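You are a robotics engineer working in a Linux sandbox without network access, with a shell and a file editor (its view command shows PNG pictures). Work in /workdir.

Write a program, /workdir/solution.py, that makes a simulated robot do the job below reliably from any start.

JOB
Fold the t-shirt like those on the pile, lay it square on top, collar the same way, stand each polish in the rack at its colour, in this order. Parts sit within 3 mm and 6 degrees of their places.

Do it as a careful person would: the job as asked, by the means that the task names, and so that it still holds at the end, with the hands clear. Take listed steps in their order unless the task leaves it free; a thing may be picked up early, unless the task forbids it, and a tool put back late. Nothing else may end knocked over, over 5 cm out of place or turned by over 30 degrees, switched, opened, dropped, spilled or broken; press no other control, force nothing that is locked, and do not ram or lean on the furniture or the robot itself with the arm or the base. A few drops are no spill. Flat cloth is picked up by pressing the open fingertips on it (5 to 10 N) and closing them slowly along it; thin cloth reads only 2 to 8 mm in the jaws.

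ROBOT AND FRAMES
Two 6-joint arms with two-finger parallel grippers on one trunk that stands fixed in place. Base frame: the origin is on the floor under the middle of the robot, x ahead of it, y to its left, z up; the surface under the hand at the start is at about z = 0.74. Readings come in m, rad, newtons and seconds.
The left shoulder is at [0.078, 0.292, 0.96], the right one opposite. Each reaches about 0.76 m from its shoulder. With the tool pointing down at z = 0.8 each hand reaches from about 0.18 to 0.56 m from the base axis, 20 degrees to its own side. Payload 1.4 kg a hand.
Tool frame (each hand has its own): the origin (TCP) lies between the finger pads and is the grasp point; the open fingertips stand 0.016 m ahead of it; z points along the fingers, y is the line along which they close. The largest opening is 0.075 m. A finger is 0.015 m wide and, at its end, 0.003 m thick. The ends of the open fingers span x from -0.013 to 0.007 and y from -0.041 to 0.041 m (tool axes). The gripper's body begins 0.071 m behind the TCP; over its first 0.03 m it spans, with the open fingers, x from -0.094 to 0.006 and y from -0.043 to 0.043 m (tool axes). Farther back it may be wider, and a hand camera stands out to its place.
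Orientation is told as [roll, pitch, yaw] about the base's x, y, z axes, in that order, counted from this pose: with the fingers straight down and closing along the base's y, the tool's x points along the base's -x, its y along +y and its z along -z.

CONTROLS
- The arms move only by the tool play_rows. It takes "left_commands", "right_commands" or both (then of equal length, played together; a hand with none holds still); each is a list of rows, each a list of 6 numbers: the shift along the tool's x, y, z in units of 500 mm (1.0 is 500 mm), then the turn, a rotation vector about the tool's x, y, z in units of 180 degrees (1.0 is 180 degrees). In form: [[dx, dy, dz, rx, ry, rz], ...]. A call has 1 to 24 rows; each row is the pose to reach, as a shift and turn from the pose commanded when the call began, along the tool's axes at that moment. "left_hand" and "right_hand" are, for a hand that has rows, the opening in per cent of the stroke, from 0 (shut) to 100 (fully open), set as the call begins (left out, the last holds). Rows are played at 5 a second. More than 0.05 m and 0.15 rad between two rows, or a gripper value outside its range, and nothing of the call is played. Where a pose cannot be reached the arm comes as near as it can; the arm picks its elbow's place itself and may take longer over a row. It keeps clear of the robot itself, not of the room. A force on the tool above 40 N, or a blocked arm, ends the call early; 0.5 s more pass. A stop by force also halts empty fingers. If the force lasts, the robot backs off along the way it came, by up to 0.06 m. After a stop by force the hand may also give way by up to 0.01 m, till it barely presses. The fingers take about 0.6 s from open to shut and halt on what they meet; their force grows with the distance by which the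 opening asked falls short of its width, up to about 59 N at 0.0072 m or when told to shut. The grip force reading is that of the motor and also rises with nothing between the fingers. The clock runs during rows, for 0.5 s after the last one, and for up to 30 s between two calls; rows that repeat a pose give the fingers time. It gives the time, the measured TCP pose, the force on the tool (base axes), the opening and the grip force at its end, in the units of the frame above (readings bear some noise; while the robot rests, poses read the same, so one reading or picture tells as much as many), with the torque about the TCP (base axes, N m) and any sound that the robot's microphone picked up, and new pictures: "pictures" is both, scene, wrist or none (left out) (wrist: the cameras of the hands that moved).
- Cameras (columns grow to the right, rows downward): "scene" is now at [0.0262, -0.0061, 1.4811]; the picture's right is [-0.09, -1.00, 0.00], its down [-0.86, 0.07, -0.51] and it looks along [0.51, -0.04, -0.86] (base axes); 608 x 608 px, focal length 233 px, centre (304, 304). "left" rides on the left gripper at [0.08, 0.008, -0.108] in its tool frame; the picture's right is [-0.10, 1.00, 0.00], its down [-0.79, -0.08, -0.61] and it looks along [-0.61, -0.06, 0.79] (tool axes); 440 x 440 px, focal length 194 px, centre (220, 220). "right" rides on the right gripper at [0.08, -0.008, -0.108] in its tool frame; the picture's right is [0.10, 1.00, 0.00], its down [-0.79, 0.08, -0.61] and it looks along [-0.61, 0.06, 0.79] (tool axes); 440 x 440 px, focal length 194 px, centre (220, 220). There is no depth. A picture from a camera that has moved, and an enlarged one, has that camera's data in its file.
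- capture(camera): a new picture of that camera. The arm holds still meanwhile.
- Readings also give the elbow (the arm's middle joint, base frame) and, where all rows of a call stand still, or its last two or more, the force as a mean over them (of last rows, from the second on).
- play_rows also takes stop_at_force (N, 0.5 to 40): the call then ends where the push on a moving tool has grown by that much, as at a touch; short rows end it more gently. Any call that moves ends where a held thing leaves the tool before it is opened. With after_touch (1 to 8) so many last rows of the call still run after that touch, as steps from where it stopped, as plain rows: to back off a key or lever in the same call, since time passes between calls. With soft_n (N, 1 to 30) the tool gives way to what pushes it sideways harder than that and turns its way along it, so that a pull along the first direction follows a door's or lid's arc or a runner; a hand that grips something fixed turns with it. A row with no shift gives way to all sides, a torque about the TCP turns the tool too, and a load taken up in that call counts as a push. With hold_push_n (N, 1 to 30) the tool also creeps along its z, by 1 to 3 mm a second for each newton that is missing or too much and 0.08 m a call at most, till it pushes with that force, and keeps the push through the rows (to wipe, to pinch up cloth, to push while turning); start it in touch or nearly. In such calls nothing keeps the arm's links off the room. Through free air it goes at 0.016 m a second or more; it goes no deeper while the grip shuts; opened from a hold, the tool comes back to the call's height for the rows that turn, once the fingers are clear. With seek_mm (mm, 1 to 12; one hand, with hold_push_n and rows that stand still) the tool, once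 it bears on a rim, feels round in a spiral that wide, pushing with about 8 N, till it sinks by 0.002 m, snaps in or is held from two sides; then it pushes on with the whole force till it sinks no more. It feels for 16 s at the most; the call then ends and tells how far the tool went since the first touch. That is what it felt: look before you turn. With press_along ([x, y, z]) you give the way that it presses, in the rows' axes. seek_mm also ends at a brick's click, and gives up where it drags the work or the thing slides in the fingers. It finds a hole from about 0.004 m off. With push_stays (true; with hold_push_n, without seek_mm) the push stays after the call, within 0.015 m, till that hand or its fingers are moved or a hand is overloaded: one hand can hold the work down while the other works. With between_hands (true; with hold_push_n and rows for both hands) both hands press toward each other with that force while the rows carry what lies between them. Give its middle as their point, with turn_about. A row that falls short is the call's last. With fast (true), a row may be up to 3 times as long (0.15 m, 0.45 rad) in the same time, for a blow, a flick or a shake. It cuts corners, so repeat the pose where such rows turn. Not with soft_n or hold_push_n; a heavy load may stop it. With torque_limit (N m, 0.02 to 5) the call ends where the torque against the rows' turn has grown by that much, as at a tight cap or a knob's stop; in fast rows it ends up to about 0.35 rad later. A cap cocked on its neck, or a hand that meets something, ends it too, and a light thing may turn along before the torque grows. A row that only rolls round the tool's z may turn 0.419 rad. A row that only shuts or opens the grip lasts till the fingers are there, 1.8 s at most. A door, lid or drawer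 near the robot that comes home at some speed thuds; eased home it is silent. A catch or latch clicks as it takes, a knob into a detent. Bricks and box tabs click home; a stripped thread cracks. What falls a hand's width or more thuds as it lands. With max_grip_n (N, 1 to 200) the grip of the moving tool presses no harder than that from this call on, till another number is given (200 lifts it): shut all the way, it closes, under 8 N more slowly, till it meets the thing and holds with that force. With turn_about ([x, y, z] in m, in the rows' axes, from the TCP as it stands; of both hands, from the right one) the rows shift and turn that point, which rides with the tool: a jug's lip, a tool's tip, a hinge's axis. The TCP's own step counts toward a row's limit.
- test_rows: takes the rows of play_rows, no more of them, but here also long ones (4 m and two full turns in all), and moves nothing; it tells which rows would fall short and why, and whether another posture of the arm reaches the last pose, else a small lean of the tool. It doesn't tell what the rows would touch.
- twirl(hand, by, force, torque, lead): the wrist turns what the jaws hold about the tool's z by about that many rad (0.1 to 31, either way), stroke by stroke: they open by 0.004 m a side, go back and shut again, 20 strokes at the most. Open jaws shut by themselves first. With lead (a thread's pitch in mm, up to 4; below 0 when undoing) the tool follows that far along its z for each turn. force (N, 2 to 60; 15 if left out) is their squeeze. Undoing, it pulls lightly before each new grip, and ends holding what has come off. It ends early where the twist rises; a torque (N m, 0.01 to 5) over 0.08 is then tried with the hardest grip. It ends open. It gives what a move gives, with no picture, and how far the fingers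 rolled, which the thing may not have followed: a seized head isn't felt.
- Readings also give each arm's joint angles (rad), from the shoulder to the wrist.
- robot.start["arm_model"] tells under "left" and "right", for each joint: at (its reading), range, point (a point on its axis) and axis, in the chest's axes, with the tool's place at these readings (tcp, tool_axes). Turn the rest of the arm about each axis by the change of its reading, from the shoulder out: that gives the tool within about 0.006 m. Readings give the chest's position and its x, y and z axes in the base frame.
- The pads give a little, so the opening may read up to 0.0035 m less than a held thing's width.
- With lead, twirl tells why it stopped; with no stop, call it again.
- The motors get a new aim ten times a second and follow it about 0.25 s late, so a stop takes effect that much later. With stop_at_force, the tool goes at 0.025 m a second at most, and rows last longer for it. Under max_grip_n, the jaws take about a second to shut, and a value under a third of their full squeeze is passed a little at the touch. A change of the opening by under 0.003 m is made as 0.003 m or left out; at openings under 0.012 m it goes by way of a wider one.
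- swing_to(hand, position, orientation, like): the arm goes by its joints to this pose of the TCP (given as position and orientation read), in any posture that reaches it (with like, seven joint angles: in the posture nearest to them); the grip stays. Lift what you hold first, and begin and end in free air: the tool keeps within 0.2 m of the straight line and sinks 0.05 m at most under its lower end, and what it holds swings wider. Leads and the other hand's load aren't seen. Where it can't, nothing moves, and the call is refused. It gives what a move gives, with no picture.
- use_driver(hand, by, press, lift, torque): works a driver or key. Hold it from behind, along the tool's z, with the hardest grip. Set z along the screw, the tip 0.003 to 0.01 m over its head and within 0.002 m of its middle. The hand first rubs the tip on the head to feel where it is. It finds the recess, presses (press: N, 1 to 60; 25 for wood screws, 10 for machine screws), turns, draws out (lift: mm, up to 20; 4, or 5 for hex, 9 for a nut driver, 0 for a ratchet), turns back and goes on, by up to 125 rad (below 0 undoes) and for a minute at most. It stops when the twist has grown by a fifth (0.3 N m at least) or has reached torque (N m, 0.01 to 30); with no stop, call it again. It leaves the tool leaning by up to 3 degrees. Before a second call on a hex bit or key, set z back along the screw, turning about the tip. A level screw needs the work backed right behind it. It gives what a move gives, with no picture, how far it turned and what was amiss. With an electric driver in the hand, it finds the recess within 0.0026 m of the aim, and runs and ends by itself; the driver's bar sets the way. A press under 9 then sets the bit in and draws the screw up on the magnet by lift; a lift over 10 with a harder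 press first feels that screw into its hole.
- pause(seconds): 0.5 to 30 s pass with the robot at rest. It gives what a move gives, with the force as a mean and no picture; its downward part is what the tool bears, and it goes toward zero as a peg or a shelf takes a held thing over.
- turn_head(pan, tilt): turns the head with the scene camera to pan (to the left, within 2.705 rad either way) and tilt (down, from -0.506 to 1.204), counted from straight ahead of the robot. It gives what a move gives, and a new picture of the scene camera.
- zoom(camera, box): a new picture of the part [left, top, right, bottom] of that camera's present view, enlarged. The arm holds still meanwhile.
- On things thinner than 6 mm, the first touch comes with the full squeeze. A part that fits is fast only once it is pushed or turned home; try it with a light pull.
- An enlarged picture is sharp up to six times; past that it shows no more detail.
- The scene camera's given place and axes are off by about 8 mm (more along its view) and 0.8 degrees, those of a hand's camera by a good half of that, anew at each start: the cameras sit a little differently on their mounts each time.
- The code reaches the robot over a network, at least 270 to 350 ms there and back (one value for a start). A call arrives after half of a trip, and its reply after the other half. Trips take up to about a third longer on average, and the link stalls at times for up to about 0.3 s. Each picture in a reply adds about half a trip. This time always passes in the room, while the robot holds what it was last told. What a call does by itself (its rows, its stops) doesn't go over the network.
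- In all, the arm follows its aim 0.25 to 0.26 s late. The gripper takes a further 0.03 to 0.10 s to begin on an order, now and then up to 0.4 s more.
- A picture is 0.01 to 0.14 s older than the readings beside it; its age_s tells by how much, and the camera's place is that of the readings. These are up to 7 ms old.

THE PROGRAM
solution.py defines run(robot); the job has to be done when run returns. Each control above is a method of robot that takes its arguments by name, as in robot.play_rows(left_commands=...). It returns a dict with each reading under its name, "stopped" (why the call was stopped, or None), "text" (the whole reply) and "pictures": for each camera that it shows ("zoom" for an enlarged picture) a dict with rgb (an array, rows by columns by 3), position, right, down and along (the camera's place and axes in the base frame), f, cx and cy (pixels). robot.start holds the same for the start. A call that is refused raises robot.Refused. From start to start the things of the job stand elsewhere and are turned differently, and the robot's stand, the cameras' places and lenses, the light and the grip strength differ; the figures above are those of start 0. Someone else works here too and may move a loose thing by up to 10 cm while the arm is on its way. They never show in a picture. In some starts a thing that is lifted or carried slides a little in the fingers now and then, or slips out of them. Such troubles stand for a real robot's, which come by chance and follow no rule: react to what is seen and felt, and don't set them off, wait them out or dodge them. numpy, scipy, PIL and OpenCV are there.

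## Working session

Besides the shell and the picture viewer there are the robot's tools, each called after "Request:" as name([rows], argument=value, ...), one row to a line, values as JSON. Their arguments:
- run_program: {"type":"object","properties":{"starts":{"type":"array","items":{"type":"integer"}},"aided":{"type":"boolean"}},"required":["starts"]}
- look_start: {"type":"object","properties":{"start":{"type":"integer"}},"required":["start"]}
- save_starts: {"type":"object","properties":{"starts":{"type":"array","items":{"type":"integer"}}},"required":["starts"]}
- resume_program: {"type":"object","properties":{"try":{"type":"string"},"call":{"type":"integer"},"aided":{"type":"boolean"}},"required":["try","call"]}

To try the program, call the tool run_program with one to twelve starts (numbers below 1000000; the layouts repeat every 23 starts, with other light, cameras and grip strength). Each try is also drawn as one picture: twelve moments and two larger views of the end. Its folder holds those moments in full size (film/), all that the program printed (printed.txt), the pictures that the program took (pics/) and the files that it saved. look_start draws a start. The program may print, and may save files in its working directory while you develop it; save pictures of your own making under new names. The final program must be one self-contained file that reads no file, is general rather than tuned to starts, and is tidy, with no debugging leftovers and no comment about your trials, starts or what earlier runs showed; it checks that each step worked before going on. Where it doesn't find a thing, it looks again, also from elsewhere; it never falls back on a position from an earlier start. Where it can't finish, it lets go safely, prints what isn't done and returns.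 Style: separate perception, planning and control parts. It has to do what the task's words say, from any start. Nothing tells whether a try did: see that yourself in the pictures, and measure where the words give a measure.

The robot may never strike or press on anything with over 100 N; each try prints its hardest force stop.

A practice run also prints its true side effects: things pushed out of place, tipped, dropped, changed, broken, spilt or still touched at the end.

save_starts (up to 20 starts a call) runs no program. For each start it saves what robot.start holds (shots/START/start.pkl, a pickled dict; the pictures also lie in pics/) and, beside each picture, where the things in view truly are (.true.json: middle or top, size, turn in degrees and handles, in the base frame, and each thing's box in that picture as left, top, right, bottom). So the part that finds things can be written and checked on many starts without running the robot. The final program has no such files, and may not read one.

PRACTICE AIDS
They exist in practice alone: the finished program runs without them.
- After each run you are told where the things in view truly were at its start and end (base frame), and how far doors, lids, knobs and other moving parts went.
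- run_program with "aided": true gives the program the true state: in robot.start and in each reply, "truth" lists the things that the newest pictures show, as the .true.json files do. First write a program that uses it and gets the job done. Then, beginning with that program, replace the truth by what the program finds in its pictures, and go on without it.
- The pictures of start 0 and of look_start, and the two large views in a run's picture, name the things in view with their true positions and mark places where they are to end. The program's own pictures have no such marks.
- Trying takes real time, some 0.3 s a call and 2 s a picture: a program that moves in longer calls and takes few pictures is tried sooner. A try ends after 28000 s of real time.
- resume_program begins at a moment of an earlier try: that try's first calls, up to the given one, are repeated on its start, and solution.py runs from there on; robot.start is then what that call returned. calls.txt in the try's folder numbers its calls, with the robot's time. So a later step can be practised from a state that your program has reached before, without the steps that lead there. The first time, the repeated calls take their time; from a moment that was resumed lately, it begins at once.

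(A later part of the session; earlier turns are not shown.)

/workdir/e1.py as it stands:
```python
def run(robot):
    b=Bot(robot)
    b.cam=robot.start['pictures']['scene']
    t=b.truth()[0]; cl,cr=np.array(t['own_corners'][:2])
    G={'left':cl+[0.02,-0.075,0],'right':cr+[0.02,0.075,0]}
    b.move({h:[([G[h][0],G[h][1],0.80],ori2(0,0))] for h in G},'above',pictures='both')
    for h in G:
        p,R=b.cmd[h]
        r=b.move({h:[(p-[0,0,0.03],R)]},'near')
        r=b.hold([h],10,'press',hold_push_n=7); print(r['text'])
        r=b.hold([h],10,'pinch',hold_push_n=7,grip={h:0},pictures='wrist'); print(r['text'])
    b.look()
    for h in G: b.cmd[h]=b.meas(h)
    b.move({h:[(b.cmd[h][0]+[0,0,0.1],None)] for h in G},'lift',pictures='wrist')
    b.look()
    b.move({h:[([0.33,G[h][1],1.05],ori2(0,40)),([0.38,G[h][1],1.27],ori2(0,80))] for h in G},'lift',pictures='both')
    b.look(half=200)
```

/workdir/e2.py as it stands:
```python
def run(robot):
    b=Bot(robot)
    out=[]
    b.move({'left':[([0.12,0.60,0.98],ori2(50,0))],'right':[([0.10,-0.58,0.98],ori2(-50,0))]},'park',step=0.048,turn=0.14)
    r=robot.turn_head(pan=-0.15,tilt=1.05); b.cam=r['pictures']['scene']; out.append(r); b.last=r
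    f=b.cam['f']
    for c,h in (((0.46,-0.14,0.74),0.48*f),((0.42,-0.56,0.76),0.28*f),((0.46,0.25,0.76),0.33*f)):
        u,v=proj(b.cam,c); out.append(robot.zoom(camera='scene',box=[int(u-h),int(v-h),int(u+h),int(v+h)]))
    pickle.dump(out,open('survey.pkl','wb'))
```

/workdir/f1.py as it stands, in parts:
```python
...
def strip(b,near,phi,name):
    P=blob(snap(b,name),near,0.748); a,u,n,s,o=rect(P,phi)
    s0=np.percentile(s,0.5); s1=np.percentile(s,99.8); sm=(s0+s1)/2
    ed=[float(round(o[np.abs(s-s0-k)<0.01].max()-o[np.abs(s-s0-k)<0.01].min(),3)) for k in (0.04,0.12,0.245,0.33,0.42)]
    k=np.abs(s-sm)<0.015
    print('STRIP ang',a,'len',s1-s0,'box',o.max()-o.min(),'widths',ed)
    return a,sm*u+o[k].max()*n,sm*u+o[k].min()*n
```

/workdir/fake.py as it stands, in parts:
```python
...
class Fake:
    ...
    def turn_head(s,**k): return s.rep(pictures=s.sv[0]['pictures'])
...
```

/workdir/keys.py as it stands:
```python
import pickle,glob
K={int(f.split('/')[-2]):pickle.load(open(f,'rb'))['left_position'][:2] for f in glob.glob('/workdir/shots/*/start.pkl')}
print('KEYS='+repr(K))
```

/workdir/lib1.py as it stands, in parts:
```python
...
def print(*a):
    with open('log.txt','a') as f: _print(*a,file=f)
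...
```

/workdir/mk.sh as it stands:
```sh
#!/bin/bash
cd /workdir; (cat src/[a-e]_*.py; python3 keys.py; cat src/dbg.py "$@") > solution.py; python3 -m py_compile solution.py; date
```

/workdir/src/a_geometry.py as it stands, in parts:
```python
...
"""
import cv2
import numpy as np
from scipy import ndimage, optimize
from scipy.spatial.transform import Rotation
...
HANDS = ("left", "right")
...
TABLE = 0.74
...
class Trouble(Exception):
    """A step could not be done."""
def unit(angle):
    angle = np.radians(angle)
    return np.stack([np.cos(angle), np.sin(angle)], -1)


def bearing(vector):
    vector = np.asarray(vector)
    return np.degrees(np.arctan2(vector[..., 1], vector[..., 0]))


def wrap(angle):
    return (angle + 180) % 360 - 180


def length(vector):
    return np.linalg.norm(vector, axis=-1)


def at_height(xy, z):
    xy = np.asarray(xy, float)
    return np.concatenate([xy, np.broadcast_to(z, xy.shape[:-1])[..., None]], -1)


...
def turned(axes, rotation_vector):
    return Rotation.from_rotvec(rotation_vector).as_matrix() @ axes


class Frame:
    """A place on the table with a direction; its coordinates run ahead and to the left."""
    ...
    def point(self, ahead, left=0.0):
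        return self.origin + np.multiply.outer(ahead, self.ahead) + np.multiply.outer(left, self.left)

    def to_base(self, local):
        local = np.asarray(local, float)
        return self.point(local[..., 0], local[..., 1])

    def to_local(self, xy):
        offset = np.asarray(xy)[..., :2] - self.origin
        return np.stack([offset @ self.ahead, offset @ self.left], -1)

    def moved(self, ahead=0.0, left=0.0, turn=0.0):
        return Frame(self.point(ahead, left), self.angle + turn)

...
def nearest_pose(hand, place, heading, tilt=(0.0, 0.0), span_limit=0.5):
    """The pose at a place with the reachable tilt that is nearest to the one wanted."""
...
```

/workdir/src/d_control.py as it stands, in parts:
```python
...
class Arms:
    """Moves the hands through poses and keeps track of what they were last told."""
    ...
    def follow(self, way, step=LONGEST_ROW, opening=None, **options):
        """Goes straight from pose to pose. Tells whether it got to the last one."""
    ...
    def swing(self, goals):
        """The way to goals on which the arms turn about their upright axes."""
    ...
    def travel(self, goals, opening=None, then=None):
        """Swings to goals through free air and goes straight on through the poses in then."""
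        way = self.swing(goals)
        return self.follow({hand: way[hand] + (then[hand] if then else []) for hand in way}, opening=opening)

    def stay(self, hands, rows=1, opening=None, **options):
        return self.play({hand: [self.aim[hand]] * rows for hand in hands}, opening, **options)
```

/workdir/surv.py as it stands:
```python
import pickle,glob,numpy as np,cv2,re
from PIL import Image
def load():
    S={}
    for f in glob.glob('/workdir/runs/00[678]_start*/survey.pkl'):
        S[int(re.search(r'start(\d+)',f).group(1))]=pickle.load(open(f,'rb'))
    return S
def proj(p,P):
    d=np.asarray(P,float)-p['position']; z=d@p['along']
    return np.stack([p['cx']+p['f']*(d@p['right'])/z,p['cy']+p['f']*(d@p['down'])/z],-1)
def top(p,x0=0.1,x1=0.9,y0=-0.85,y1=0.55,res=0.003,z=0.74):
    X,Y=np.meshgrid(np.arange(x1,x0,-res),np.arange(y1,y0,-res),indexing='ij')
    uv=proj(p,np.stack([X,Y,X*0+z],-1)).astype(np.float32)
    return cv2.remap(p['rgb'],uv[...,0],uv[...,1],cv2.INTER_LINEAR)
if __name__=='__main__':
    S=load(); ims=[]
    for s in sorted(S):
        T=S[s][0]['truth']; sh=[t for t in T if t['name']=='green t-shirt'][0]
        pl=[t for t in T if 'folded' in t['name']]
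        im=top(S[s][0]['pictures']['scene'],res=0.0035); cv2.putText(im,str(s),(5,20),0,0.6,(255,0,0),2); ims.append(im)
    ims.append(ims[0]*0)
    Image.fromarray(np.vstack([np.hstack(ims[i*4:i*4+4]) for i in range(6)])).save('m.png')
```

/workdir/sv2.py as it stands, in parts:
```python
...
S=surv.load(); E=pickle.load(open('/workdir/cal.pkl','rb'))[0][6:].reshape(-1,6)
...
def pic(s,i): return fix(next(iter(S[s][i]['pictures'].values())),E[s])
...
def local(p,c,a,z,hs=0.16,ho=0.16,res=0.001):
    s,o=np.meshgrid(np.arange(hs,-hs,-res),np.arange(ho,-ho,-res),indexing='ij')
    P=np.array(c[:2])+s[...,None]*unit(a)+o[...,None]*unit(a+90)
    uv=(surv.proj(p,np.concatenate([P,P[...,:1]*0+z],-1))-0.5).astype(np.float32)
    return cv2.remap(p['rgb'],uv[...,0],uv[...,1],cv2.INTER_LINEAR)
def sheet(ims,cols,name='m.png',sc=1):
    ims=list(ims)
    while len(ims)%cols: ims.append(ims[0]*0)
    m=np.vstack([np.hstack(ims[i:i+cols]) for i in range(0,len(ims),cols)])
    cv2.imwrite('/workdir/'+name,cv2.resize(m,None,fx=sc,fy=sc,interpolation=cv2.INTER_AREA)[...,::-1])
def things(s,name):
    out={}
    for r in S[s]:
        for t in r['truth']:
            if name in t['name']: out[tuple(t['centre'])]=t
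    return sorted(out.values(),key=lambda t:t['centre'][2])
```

```bash
cd /workdir; python3 -c "
import sv2,numpy as np,cv2
for r in sv2.S[0]:
    for k,p in r['pictures'].items(): print(k,p['rgb'].shape,p['f'],p['cx'],p['cy'],p['position'],p['along'])
ims=[]
for s in (0,5,11,17,20,7):
    T=sv2.things(s,'folded'); t=T[-1]
    for i in range(4):
        p=sv2.pic(s,i); uv=sv2.surv.proj(p,t['centre'])
        if i and 0<uv[0]<p['rgb'].shape[1] and 0<uv[1]<p['rgb'].shape[0]: best=i
    ims.append(sv2.local(sv2.pic(s,best),t['centre'],t['yaw']+90,0.779,0.17,0.17,0.0008))
sv2.sheet(ims,3)
"; cat surv.py | head -0; grep -n "turn_head\|zoom" e2.py e1.py | head
```

```text
scene (608, 608, 3) 232.7 304.0 304.0 [ 0.0249 -0.0107  1.4803] [ 0.4924 -0.0749 -0.8671]
zoom (608, 608, 3) 631.6 259.2 320.3 [ 0.0249 -0.0107  1.4803] [ 0.4924 -0.0749 -0.8671]
zoom (608, 608, 3) 1080.0 -299.4 371.3 [ 0.0249 -0.0107  1.4803] [ 0.4924 -0.0749 -0.8671]
zoom (608, 608, 3) 918.7 667.2 284.3 [ 0.0249 -0.0107  1.4803] [ 0.4924 -0.0749 -0.8671]
e2.py:5:    r=robot.turn_head(pan=-0.15,tilt=1.05); b.cam=r['pictures']['scene']; out.append(r); b.last=r
e2.py:8:        u,v=proj(b.cam,c); out.append(robot.zoom(camera='scene',box=[int(u-h),int(v-h),int(u+h),int(v+h)]))
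```

View /workdir/m.png

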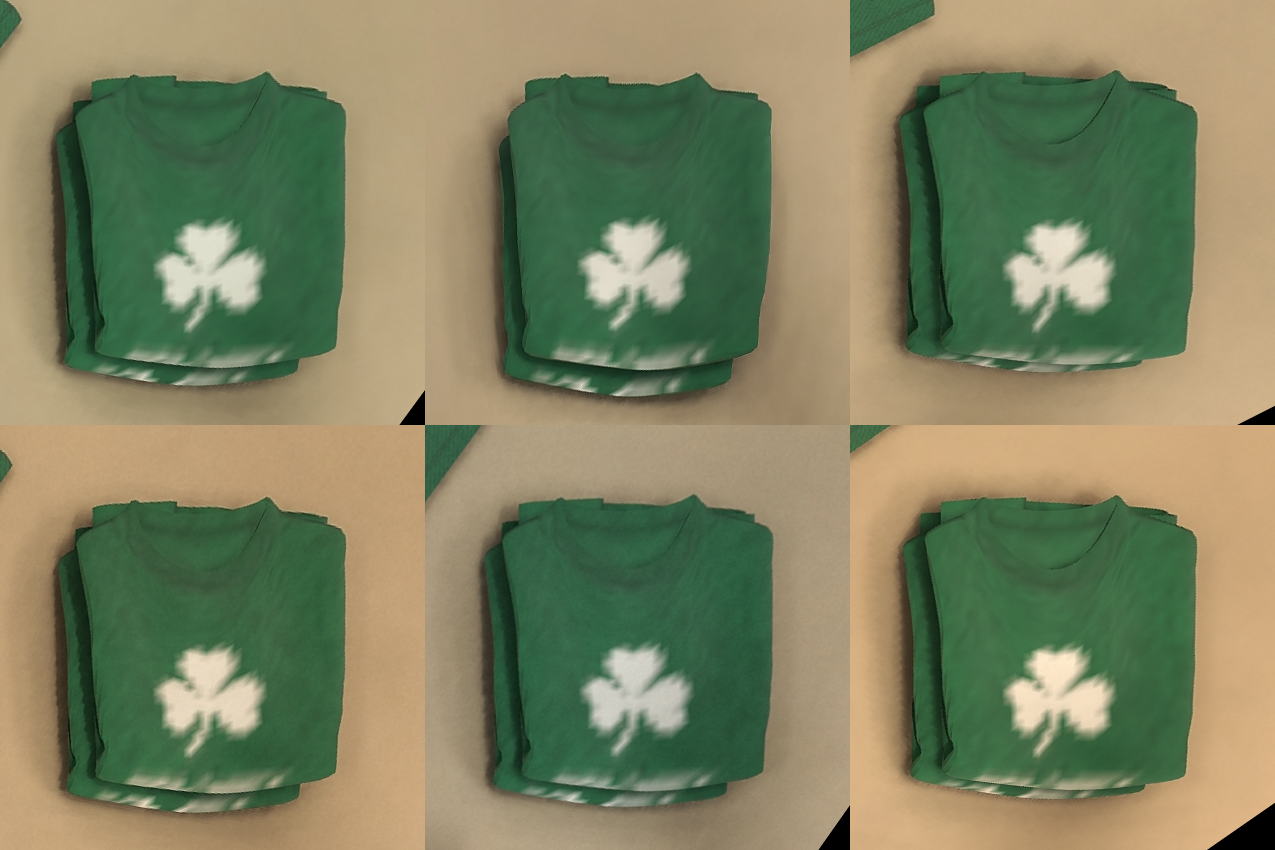

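```bash
cd /workdir; cat > x2.py <<'EOF'
def run(robot):
    arms=Arms(robot); out=[]
    CLEAR={'left':nearest_pose('left',[0.36,0.50,0.93],34,10*unit(34)),'right':nearest_pose('right',[0.16,-0.64,0.93],-74,5*unit(-74))}
    arms.travel(CLEAR); r=robot.turn_head(pan=-0.15,tilt=1.05); out.append(('scene',r))
    P={'left':[((0.36,0.05,0.90),-45,0,0),((0.36,0.05,0.90),-45,30,-45),((0.45,-0.1,0.86),-45,45,-45),((0.30,0.12,1.05),-40,12,-40),((0.42,0.04,0.82),-100,25,-100),((0.33,-0.1,0.84),0,15,-55),((0.58,0.05,0.86),-100,22,-30),((0.28,0.15,0.88),-35,10,-35),((0.5,-0.12,0.84),-45,42,-45),((0.36,0.05,0.90),-45,0,0)],
       'right':[((0.36,-0.2,0.90),20,0,0),((0.40,-0.2,0.90),20,30,20),((0.50,-0.2,0.85),15,40,15),((0.30,-0.25,1.05),20,12,20),((0.38,-0.2,0.82),75,20,75),((0.45,0.0,0.86),-50,5,35),((0.6,-0.28,0.86),90,15,0),((0.28,-0.33,0.88),40,5,0),((0.55,-0.1,0.84),22,30,22),((0.36,-0.2,0.90),20,0,0)]}
    for h in HANDS:
        for p,head,t,az in P[h]:
            g=nearest_pose(h,p,head,t*unit(az)); w=arms.swing({h:g}); arms.follow(w); arms.stay([h],1,pictures='wrist'); out.append((h,arms.reply))
        arms.travel({h:CLEAR[h]})
    pickle.dump(out,open('wrist.pkl','wb'))
EOF
./mk.sh x2.py
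```

```text
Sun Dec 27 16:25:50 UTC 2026
```

Request:
run_program(starts=[0,23,46,69,1,47])

```text
start 0: the program ran to its end; ended at 89 s after 44 calls; force stops 0; side effects: none; picture: runs/022_start0/film.png
truly, at the start (base frame, m): green t-shirt middle [0.524, -0.14, 0.742], its own corners (two of the hem, then the upper outer ends) [[0.264, 0.042, 0.742], [0.264, -0.322, 0.743], [0.651, -0.415, 0.743], [0.651, 0.134, 0.743]], the middle of its top edge [0.748, -0.14, 0.742], 100% lying open; party rack middle [0.665, 0.279, 0.75], turned -38.0 degrees; party polish middle [0.597, 0.154, 0.766], turned -81.0 degrees; party polish middle [0.514, 0.343, 0.766], turned 145.0 degrees; party polish middle [0.514, 0.15, 0.766], turned -52.0 degrees; party polish middle [0.415, 0.123, 0.766], turned -143.0 degrees; party polish middle [0.452, 0.228, 0.766], turned 179.0 degrees
truly, at the end (base frame, m): green t-shirt middle [0.524, -0.14, 0.742], its own corners (two of the hem, then the upper outer ends) [[0.264, 0.042, 0.742], [0.264, -0.322, 0.743], [0.651, -0.415, 0.743], [0.651, 0.134, 0.743]], the middle of its top edge [0.748, -0.14, 0.742], 100% lying open; party rack middle [0.665, 0.279, 0.75], turned -38.0 degrees; party polish middle [0.597, 0.154, 0.766], turned -81.0 degrees; party polish middle [0.514, 0.343, 0.766], turned 145.0 degrees; party polish middle [0.514, 0.15, 0.766], turned -52.0 degrees; party polish middle [0.415, 0.123, 0.766], turned -143.0 degrees; party polish middle [0.452, 0.228, 0.766], turned 179.0 degrees; folded green t-shirt middle [0.472, -0.57, 0.771], turned -85.0 degrees; folded green t-shirt middle [0.473, -0.563, 0.75], turned -87.0 degrees

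start 23: the program ran to its end; ended at 89 s after 44 calls; force stops 0; side effects: none; picture: runs/022_start23/film.png
truly, at the start (base frame, m): green t-shirt middle [0.524, -0.14, 0.742], its own corners (two of the hem, then the upper outer ends) [[0.264, 0.042, 0.742], [0.264, -0.322, 0.743], [0.651, -0.414, 0.743], [0.651, 0.134, 0.743]], the middle of its top edge [0.748, -0.14, 0.742], 100% lying open; party rack middle [0.665, 0.279, 0.75], turned -38.0 degrees; party polish middle [0.597, 0.154, 0.766], turned -81.0 degrees; party polish middle [0.514, 0.343, 0.766], turned 145.0 degrees; party polish middle [0.514, 0.15, 0.766], turned -52.0 degrees; party polish middle [0.415, 0.123, 0.766], turned -143.0 degrees; party polish middle [0.452, 0.228, 0.766], turned 179.0 degrees
truly, at the end (base frame, m): green t-shirt middle [0.524, -0.14, 0.742], its own corners (two of the hem, then the upper outer ends) [[0.264, 0.042, 0.742], [0.264, -0.322, 0.743], [0.651, -0.414, 0.743], [0.651, 0.134, 0.743]], the middle of its top edge [0.748, -0.14, 0.742], 100% lying open; party rack middle [0.665, 0.279, 0.75], turned -38.0 degrees; party polish middle [0.597, 0.154, 0.766], turned -81.0 degrees; party polish middle [0.514, 0.343, 0.766], turned 145.0 degrees; party polish middle [0.514, 0.15, 0.766], turned -52.0 degrees; party polish middle [0.415, 0.123, 0.766], turned -143.0 degrees; party polish middle [0.452, 0.228, 0.766], turned 179.0 degrees; folded green t-shirt middle [0.472, -0.57, 0.771], turned -85.0 degrees; folded green t-shirt middle [0.473, -0.563, 0.75], turned -87.0 degrees

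start 46: the program ran to its end; ended at 88 s after 44 calls; force stops 0; side effects: none; picture: runs/022_start46/film.png
truly, at the start (base frame, m): green t-shirt middle [0.524, -0.14, 0.742], its own corners (two of the hem, then the upper outer ends) [[0.264, 0.042, 0.742], [0.264, -0.322, 0.743], [0.651, -0.415, 0.743], [0.651, 0.134, 0.743]], the middle of its top edge [0.748, -0.14, 0.742], 100% lying open; party rack middle [0.665, 0.279, 0.75], turned -38.0 degrees; party polish middle [0.597, 0.154, 0.766], turned -81.0 degrees; party polish middle [0.514, 0.343, 0.766], turned 145.0 degrees; party polish middle [0.514, 0.15, 0.766], turned -52.0 degrees; party polish middle [0.415, 0.123, 0.766], turned -143.0 degrees; party polish middle [0.452, 0.228, 0.766], turned 179.0 degrees
truly, at the end (base frame, m): green t-shirt middle [0.524, -0.14, 0.742], its own corners (two of the hem, then the upper outer ends) [[0.264, 0.042, 0.742], [0.264, -0.322, 0.743], [0.651, -0.415, 0.743], [0.651, 0.134, 0.743]], the middle of its top edge [0.748, -0.14, 0.742], 100% lying open; party rack middle [0.665, 0.279, 0.75], turned -38.0 degrees; party polish middle [0.597, 0.154, 0.766], turned -81.0 degrees; party polish middle [0.514, 0.343, 0.766], turned 145.0 degrees; party polish middle [0.514, 0.15, 0.766], turned -52.0 degrees; party polish middle [0.415, 0.123, 0.766], turned -143.0 degrees; party polish middle [0.452, 0.228, 0.766], turned 179.0 degrees; folded green t-shirt middle [0.472, -0.57, 0.771], turned -85.0 degrees; folded green t-shirt middle [0.473, -0.563, 0.75], turned -87.0 degrees

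start 69: the program ran to its end; ended at 93 s after 44 calls; force stops 0; side effects: none; picture: runs/022_start69/film.png
truly, at the start (base frame, m): green t-shirt middle [0.524, -0.14, 0.742], its own corners (two of the hem, then the upper outer ends) [[0.264, 0.042, 0.742], [0.264, -0.322, 0.743], [0.651, -0.415, 0.743], [0.651, 0.134, 0.743]], the middle of its top edge [0.748, -0.14, 0.742], 100% lying open; party rack middle [0.665, 0.279, 0.75], turned -38.0 degrees; party polish middle [0.597, 0.154, 0.766], turned -81.0 degrees; party polish middle [0.514, 0.343, 0.766], turned 145.0 degrees; party polish middle [0.514, 0.15, 0.766], turned -52.0 degrees; party polish middle [0.415, 0.123, 0.766], turned -143.0 degrees; party polish middle [0.452, 0.228, 0.766], turned 179.0 degrees
truly, at the end (base frame, m): green t-shirt middle [0.524, -0.14, 0.742], its own corners (two of the hem, then the upper outer ends) [[0.264, 0.042, 0.742], [0.264, -0.322, 0.743], [0.651, -0.415, 0.743], [0.651, 0.134, 0.743]], the middle of its top edge [0.748, -0.14, 0.742], 100% lying open; party rack middle [0.665, 0.279, 0.75], turned -38.0 degrees; party polish middle [0.597, 0.154, 0.766], turned -81.0 degrees; party polish middle [0.514, 0.343, 0.766], turned 145.0 degrees; party polish middle [0.514, 0.15, 0.766], turned -52.0 degrees; party polish middle [0.415, 0.123, 0.766], turned -143.0 degrees; party polish middle [0.452, 0.228, 0.766], turned 179.0 degrees; folded green t-shirt middle [0.472, -0.57, 0.771], turned -85.0 degrees; folded green t-shirt middle [0.473, -0.563, 0.75], turned -87.0 degrees

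start 1: the program ran to its end; ended at 90 s after 44 calls; force stops 0; side effects: none; picture: runs/022_start1/film.png
truly, at the start (base frame, m): green t-shirt middle [0.474, -0.14, 0.742], its own corners (two of the hem, then the upper outer ends) [[0.214, 0.042, 0.742], [0.214, -0.322, 0.743], [0.601, -0.415, 0.743], [0.601, 0.134, 0.743]], the middle of its top edge [0.698, -0.14, 0.742], 100% lying open; party rack middle [0.635, 0.263, 0.75], turned -119.0 degrees; party polish middle [0.43, 0.134, 0.766], turned -119.0 degrees; party polish middle [0.46, 0.405, 0.766], turned -133.0 degrees; party polish middle [0.395, 0.313, 0.766], turned 53.0 degrees; party polish middle [0.4, 0.182, 0.766], turned -104.0 degrees; party polish middle [0.423, 0.23, 0.766], turned 84.0 degrees
truly, at the end (base frame, m): green t-shirt middle [0.474, -0.14, 0.742], its own corners (two of the hem, then the upper outer ends) [[0.214, 0.042, 0.742], [0.214, -0.322, 0.743], [0.601, -0.415, 0.743], [0.601, 0.134, 0.743]], the middle of its top edge [0.698, -0.14, 0.742], 100% lying open; party rack middle [0.635, 0.263, 0.75], turned -119.0 degrees; party polish middle [0.43, 0.134, 0.766], turned -119.0 degrees; party polish middle [0.46, 0.405, 0.766], turned -133.0 degrees; party polish middle [0.395, 0.313, 0.766], turned 53.0 degrees; party polish middle [0.4, 0.182, 0.766], turned -104.0 degrees; party polish middle [0.423, 0.23, 0.766], turned 84.0 degrees; folded green t-shirt middle [0.425, -0.569, 0.771], turned -102.0 degrees; folded green t-shirt middle [0.423, -0.569, 0.75], turned -105.0 degrees

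start 47: the program ran to its end; ended at 91 s after 44 calls; force stops 0; side effects: none; picture: runs/022_start47/film.png
truly, at the start (base frame, m): green t-shirt middle [0.474, -0.14, 0.742], its own corners (two of the hem, then the upper outer ends) [[0.214, 0.042, 0.742], [0.214, -0.322, 0.743], [0.601, -0.415, 0.743], [0.601, 0.134, 0.743]], the middle of its top edge [0.698, -0.14, 0.742], 100% lying open; party rack middle [0.635, 0.263, 0.75], turned -119.0 degrees; party polish middle [0.43, 0.134, 0.766], turned -119.0 degrees; party polish middle [0.46, 0.405, 0.766], turned -133.0 degrees; party polish middle [0.395, 0.313, 0.766], turned 53.0 degrees; party polish middle [0.4, 0.182, 0.766], turned -104.0 degrees; party polish middle [0.423, 0.23, 0.766], turned 84.0 degrees
truly, at the end (base frame, m): green t-shirt middle [0.474, -0.14, 0.742], its own corners (two of the hem, then the upper outer ends) [[0.214, 0.042, 0.742], [0.214, -0.322, 0.743], [0.601, -0.415, 0.743], [0.601, 0.134, 0.743]], the middle of its top edge [0.698, -0.14, 0.742], 100% lying open; party rack middle [0.635, 0.263, 0.75], turned -119.0 degrees; party polish middle [0.43, 0.134, 0.766], turned -119.0 degrees; party polish middle [0.46, 0.405, 0.766], turned -133.0 degrees; party polish middle [0.395, 0.313, 0.766], turned 53.0 degrees; party polish middle [0.4, 0.182, 0.766], turned -104.0 degrees; party polish middle [0.423, 0.23, 0.766], turned 84.0 degrees; folded green t-shirt middle [0.425, -0.569, 0.771], turned -102.0 degrees; folded green t-shirt middle [0.423, -0.569, 0.75], turned -105.0 degrees
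```

```bash
cd /workdir; cat > src/b_perception.py <<'EOF'

# ======================================================================================
# Perception
# ======================================================================================
PLATE = np.array([[-0.0823, -0.431], [0.159, -0.431], [0.159, 0.4332], [-0.0823, 0.4332]])  # the robot's own
PLATE_TOP = 0.8647
CLOTH_TOP = TABLE + 0.003
PILE_LENGTH, PILE_WIDTH, PILE_TOP = 0.244, 0.215, TABLE + 0.042
PILE_PRINT = (-0.046, 0.003)      # where the print lies on a folded shirt
PRINT_GRID = 0.002 * np.stack(np.mgrid[-28:29, -28:29], -1)


class Picture:
    """A picture with its camera. Colours are given relative to that of the table top."""

    def __init__(self, data, table_colour=1.0):
        self.rgb = data["rgb"].astype(np.float32) / np.float32(table_colour)
        self.position = np.array(data["position"], float)
        self.axes = np.array([data["right"], data["down"], data["along"]], float)
        self.focal, self.centre = data["f"], np.array([data["cx"], data["cy"]]) - 0.5

    def corrected(self, error):
        """The same picture with its camera shifted by error[:3] and turned by error[3:]."""
        other = copy.copy(self)
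        other.position, other.axes = self.position + error[:3], turned(self.axes.T, error[3:]).T
        return other

    def pixels(self, points):
        seen = (np.asarray(points) - self.position) @ self.axes.T
        return self.centre + self.focal * seen[..., :2] / np.maximum(seen[..., 2:], 1e-4)

    def rays(self, pixels):
        return at_height((pixels - self.centre) / self.focal, 1.0) @ self.axes

    def on_level(self, pixels, z):
        rays = self.rays(pixels)
        return (self.position + rays * (z - self.position[2]) / rays[..., 2:])[..., :2]

    def colours(self, points):
        """The colours seen at points in space; not a number outside the picture."""
        pixels = self.pixels(points).astype(np.float32)
        flat = pixels.reshape(-1, pixels.shape[-2], 2)
        colours = cv2.remap(self.rgb, flat, None, cv2.INTER_LINEAR, borderValue=(np.nan,) * 3)
        return colours.reshape(*pixels.shape[:-1], 3)


def greenness(colours):
    return np.nan_to_num((colours[..., 1] - colours[..., 0]) / (colours[..., 1] + colours[..., 0] + 0.1))


def grid(frame, ahead, left, step):
    return frame.to_base(np.stack(np.mgrid[-ahead:ahead:step, -left:left:step], -1))


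def robust_fit(residuals, start, scales=(10, 3, 1)):
    for scale in scales:
        start = optimize.least_squares(residuals, start, loss="cauchy", f_scale=scale, x_scale=0.01, max_nfev=25).x
    return start


def outline_points(corners, spacing, margin):
    """Points along an anticlockwise polygon, with the outward normal at each."""
    points, normals = [], []
    for first, second in zip(corners, np.roll(corners, -1, 0)):
        side = Frame(first, bearing(second - first))
        places = side.point(np.arange(margin, length(second - first) - margin, spacing))
        points.append(places)
        normals.append(np.tile(-side.left, (len(places), 1)))
    return np.concatenate(points), np.concatenate(normals)


def find_edges(picture, points, normals, z, measure, reach, least):
    """Searches along each normal for the steepest rise of measure; gives pixels and which were found."""
    offsets = np.arange(-reach, reach, 0.0005)
    lines = at_height(points[:, None] + offsets[:, None] * normals[:, None], z)
    slopes = np.nan_to_num(ndimage.gaussian_filter1d(measure(picture.colours(lines)), 3, axis=1, order=1))
    best, rows = slopes.argmax(1), np.arange(len(points))
    found = (best > 6) & (best < len(offsets) - 7) & (slopes[rows, best] > least)
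    return picture.pixels(lines[rows, best])[found], found


def camera_error(picture):
    """How far the head camera is from where it is said to be, judged by the robot's own plate."""
    points, normals = outline_points(PLATE, 0.006, 0.012)
    pixels, found = find_edges(picture, points, normals, PLATE_TOP, lambda c: c.mean(-1), 0.04, 0.007)
    if found.sum() < 60:
        return np.zeros(6)

    def residuals(error):
        off = picture.corrected(error).on_level(pixels, PLATE_TOP) - points[found]
        return np.r_[(off * normals[found]).sum(1) / 0.001, error[:3] / 0.008, error[3:] / 0.012]

    return robust_fit(residuals, np.zeros(6))


class Garment:
    """A patch of green cloth seen from above: its points, and the middle and area of its print."""

    def __init__(self, points, emblem, emblem_area, area):
        self.points, self.emblem, self.emblem_area, self.area = points, emblem, emblem_area, area

    def ends(self, frame, offsets):
        """How far ahead the cloth ends, on lines that run at these offsets to the left."""
        local = frame.to_local(self.points)
        strips = [local[abs(local[:, 1] - offset) < 0.003, 0] for offset in offsets]
        return np.array([strip.max() if len(strip) else np.nan for strip in strips])

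    def edge(self, frame, offsets):
        """The straight edge ahead of a frame: how far off it is, and by how much it is turned."""
        ends = self.ends(frame, offsets)
        offsets, ends = offsets[np.isfinite(ends)], ends[np.isfinite(ends)]
        if len(ends) < 4:
            raise Trouble("an edge of the shirt is hidden")
        slope, distance = stats.siegelslopes(ends, offsets)
        return distance, -np.degrees(np.arctan(slope))


def find_garments(picture, middle, reach, z, step=0.0015):
    places = grid(Frame(middle, 0), *reach, step)
    colours = picture.colours(at_height(places, z))
    green = ndimage.binary_opening(greenness(colours) > 0.22, iterations=2)
    patches, count = ndimage.label(ndimage.binary_fill_holes(green))
    garments = []
    for index in np.flatnonzero(np.bincount(patches.ravel())[1:] * step ** 2 > 0.015) + 1:
        patch = patches == index
        marks, count = ndimage.label(ndimage.binary_opening(patch & (colours[..., 0] > 0.6), iterations=2))
        emblem = marks == (np.bincount(marks.ravel())[1:].argmax() + 1 if count else -1)
        centre = places[emblem].mean(0) if count else places[patch].mean(0)
        garments.append(Garment(places[patch], centre, emblem.sum() * step ** 2, patch.sum() * step ** 2))
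    return garments


class Shirt:
    """The measures of the shirt as it lies flat. Its frame is at the middle of the hem."""

    def __init__(self, picture, garment):
        frame = Frame(garment.emblem, bearing(garment.emblem - garment.points.mean(0)))
        for _ in range(2):
            hem, hem_turn = garment.edge(frame.moved(turn=180), np.arange(-0.12, 0.121, 0.01))
            body = np.arange(0.03, 0.22, 0.01) - hem
            left, left_turn = garment.edge(frame.moved(body.mean(), turn=90), body.mean() - body)
            right, right_turn = garment.edge(frame.moved(body.mean(), turn=-90), body - body.mean())
            frame = frame.moved(body.mean(), (left - right) / 2, (hem_turn + left_turn + right_turn) / 3)
        self.frame = frame.moved(-garment.edge(frame.moved(turn=180), np.arange(-0.12, 0.121, 0.01))[0])
        self.outline = garment.points[::7]
        local = self.frame.to_local(garment.points)
        self.width, self.span, self.length = left + right, np.ptp(local[:, 1]), local[:, 0].max()
        self.shoulder = garment.ends(self.frame, np.array([-0.5, 0.5]) * PILE_WIDTH).mean()
        self.emblem = self.frame.to_local(garment.emblem)
        self.pattern = print_pattern(picture, Frame(garment.emblem, self.frame.angle), CLOTH_TOP)


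def print_pattern(picture, frame, z):
    """The red channel round a print, smoothed and scaled so that a product of two is their likeness."""
    red = np.nan_to_num(picture.colours(at_height(frame.to_base(PRINT_GRID), z))[..., 0])
    red = cv2.GaussianBlur(red, (0, 0), 1.2)[length(PRINT_GRID) < 0.052]
    red = red - red.mean()
    return red / (length(red) + 1e-9)


def find_print(picture, pattern, place, z, angles):
    """The frame of the print that lies near a place, and how like the pattern it is (up to 1)."""
    def unlikeness(x):
        return -print_pattern(picture, Frame(place + x[:2] / 1000, x[2]), z) @ pattern

    start = min((np.array([0, 0, angle]) for angle in angles), key=unlikeness)
    fit = optimize.minimize(unlikeness, start, method="Nelder-Mead",
                            options=dict(initial_simplex=start + 4 * np.eye(4, 3), xatol=0.1, fatol=1e-4))
    return Frame(place + fit.x[:2] / 1000, fit.x[2]), -fit.fun

EOF
sed -i 's/^import cv2$/import copy\n\nimport cv2/; s/from scipy import ndimage, optimize/from scipy import ndimage, optimize, stats/' src/a_geometry.py
./mk.sh; cat > t3.py <<'EOF'
import solution as S,numpy as np,sv2,time
from solution import *
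for s in range(23):
    t0=time.time()
    d=sv2.S[s][0]['pictures']['scene']; p=Picture(d)
    tc=np.nanmedian(p.colours(at_height(grid(Frame((0.55,-0.1),0),0.3,0.6,0.01),TABLE)).reshape(-1,3),0)
    p=Picture(d,tc); e=camera_error(p); t1=time.time()
    z=Picture(sv2.S[s][1]['pictures']['zoom'],tc).corrected(e)
    G=find_garments(z,(0.5,-0.14),(0.36,0.4),CLOTH_TOP); g=max(G,key=lambda g:g.area); sh=Shirt(z,g); t2=time.time()
    t=sv2.S[s][0]['truth'][0]
    out=[s,(1000*(sh.frame.origin-[t['own_corners'][0][0],t['centre'][1]])).round(1),round(sh.frame.angle,1),np.round([sh.width,sh.span,sh.length,sh.shoulder,*sh.emblem],3)]
    z=Picture(sv2.S[s][2]['pictures']['zoom'],tc).corrected(e)
    G=find_garments(z,(0.43,-0.55),(0.25,0.25),PILE_TOP-0.003); g=max(G,key=lambda g:g.emblem_area)
    f,sc=find_print(z,sh.pattern,g.emblem,PILE_TOP-0.003,range(0,360,6)); T=sv2.things(s,'folded')
    if T:
        tf=Frame(T[-1]['centre'],T[-1]['yaw']+90); out+=[(1000*tf.to_local(f.origin)).round(1),round(wrap(f.angle-tf.angle),1)]
    print(*out,round(sc,3),round(g.emblem_area,4),f.moved(0.046,-0.003),np.round([t1-t0,t2-t1,time.time()-t2],2))
EOF
python3 t3.py
```

```text
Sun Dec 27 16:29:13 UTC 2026
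0 [0.5 0.5] 0.0 [ 0.363  0.562  0.5    0.474  0.333 -0.   ] [-45.9   3.5] 0.5 0.964 0.0045 F(0.4721,-0.5691,5.5) [0.05 0.12 0.06]
1 [-0.5  0.5] 0.0 [ 0.363  0.561  0.498  0.473  0.332 -0.   ] [-46.8   5. ] -0.0 0.968 0.0045 F(0.4246,-0.5669,348.0) [0.03 0.1  0.07]
2 [0.5 0.5] -0.0 [ 0.363  0.56   0.498  0.473  0.332 -0.001] [-46.9   3.4] -0.2 0.971 0.0046 F(0.4161,-0.5607,356.8) [0.03 0.1  0.07]
3 [0.5 0.2] -0.0 [ 0.362  0.56   0.495  0.47   0.33  -0.   ] [-46.8   4.3] 0.5 0.969 0.0044 F(0.4394,-0.5953,354.5) [0.03 0.09 0.07]
4 [-0.5 -0.5] 0.0 [0.363 0.561 0.5   0.473 0.332 0.   ] [-46.3   3.8] 0.5 0.968 0.0043 F(0.4321,-0.6147,345.5) [0.03 0.1  0.07]
5 [-0.5 -0.3] 0.0 [0.365 0.562 0.5   0.474 0.332 0.   ] [-45.4   3.6] 0.3 0.963 0.0046 F(0.4560,-0.5776,331.3) [0.03 0.1  0.06]
6 [-0.5  0.5] 0.0 [ 0.363  0.56   0.498  0.473  0.331 -0.001] [-46.6   3.8] 0.8 0.969 0.0042 F(0.3999,-0.5604,342.8) [0.03 0.08 0.06]
7 [-0.5  0.5] 0.0 [ 0.363  0.56   0.497  0.471  0.33  -0.   ] [-46.9   5.9] 0.1 0.966 0.0044 F(0.4041,-0.5606,23.1) [0.03 0.08 0.06]
8 [ 0.5 -0.5] 0.0 [0.363 0.561 0.498 0.472 0.331 0.   ] [-46.1   4.3] 0.1 0.966 0.0045 F(0.4369,-0.6186,2.1) [0.03 0.09 0.07]
9 [-1.   0.5] -0.0 [ 0.363  0.56   0.5    0.474  0.333 -0.   ] 0.965 0.0045 F(0.5253,-0.5795,341.1) [0.04 0.1  0.07]
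10 [ 0.5 -0. ] 0.0 [0.363 0.561 0.498 0.474 0.332 0.   ] [-46.4   4.8] -0.3 0.97 0.0046 F(0.4454,-0.4895,7.7) [0.03 0.12 0.07]
11 [-0.5  0.5] 0.0 [ 0.363  0.561  0.498  0.473  0.332 -0.   ] [-46.8   6. ] -0.3 0.963 0.0044 F(0.4799,-0.5721,30.7) [0.03 0.09 0.06]
12 [-0.5  0.5] -0.0 [ 0.363  0.561  0.5    0.474  0.332 -0.001] [-47.    4.5] 0.7 0.967 0.0044 F(0.4009,-0.5590,2.7) [0.02 0.09 0.07]
13 [-1.  0.] -0.0 [0.363 0.561 0.498 0.474 0.332 0.001] [-47.5   5.1] -0.2 0.968 0.0045 F(0.4324,-0.4862,3.8) [0.02 0.11 0.06]
14 [0.5 0.5] 0.0 [ 0.363  0.562  0.5    0.474  0.332 -0.   ] 0.963 0.0046 F(0.5087,-0.5610,350.5) [0.03 0.09 0.06]
15 [-0.5  0.5] -0.0 [ 0.363  0.561  0.498  0.473  0.331 -0.001] [-47.4   5. ] 0.3 0.968 0.0044 F(0.4092,-0.5386,347.3) [0.02 0.09 0.06]
16 [-0.5  0.5] -0.0 [ 0.363  0.563  0.501  0.476  0.333 -0.001] [-46.2   3.6] 0.4 0.968 0.0045 F(0.3931,-0.5290,348.4) [0.03 0.1  0.06]
17 [-1.   0.5] 0.0 [ 0.363  0.56   0.498  0.473  0.334 -0.001] [-45.1   4.2] 0.7 0.965 0.0045 F(0.4808,-0.5682,2.7) [0.03 0.09 0.07]
18 [-0.5  0.5] 0.0 [ 0.363  0.561  0.5    0.474  0.334 -0.001] [-44.2   4.5] 0.2 0.967 0.0045 F(0.4196,-0.5402,4.2) [0.03 0.1  0.07]
19 [0.5 0.5] -0.0 [ 0.363  0.563  0.5    0.475  0.333 -0.001] [-46.    3.9] -0.1 0.967 0.0046 F(0.4449,-0.5452,9.9) [0.03 0.1  0.07]
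20 [-0.5 -0.2] -0.0 [ 0.365  0.563  0.501  0.475  0.334 -0.   ] [-45.8   2.9] 0.8 0.97 0.0045 F(0.3972,-0.5365,4.8) [0.03 0.09 0.08]
21 [-0.5  0.5] 0.0 [ 0.363  0.561  0.5    0.475  0.333 -0.   ] [-47.1   4.6] -0.2 0.969 0.0046 F(0.3509,-0.5026,-1.2) [0.03 0.09 0.07]
22 [-0.5  0.5] 0.0 [ 0.363  0.562  0.501  0.476  0.333 -0.001] [-45.3   2.3] 0.8 0.967 0.0046 F(0.4447,-0.5561,356.8) [0.03 0.1  0.07]
```

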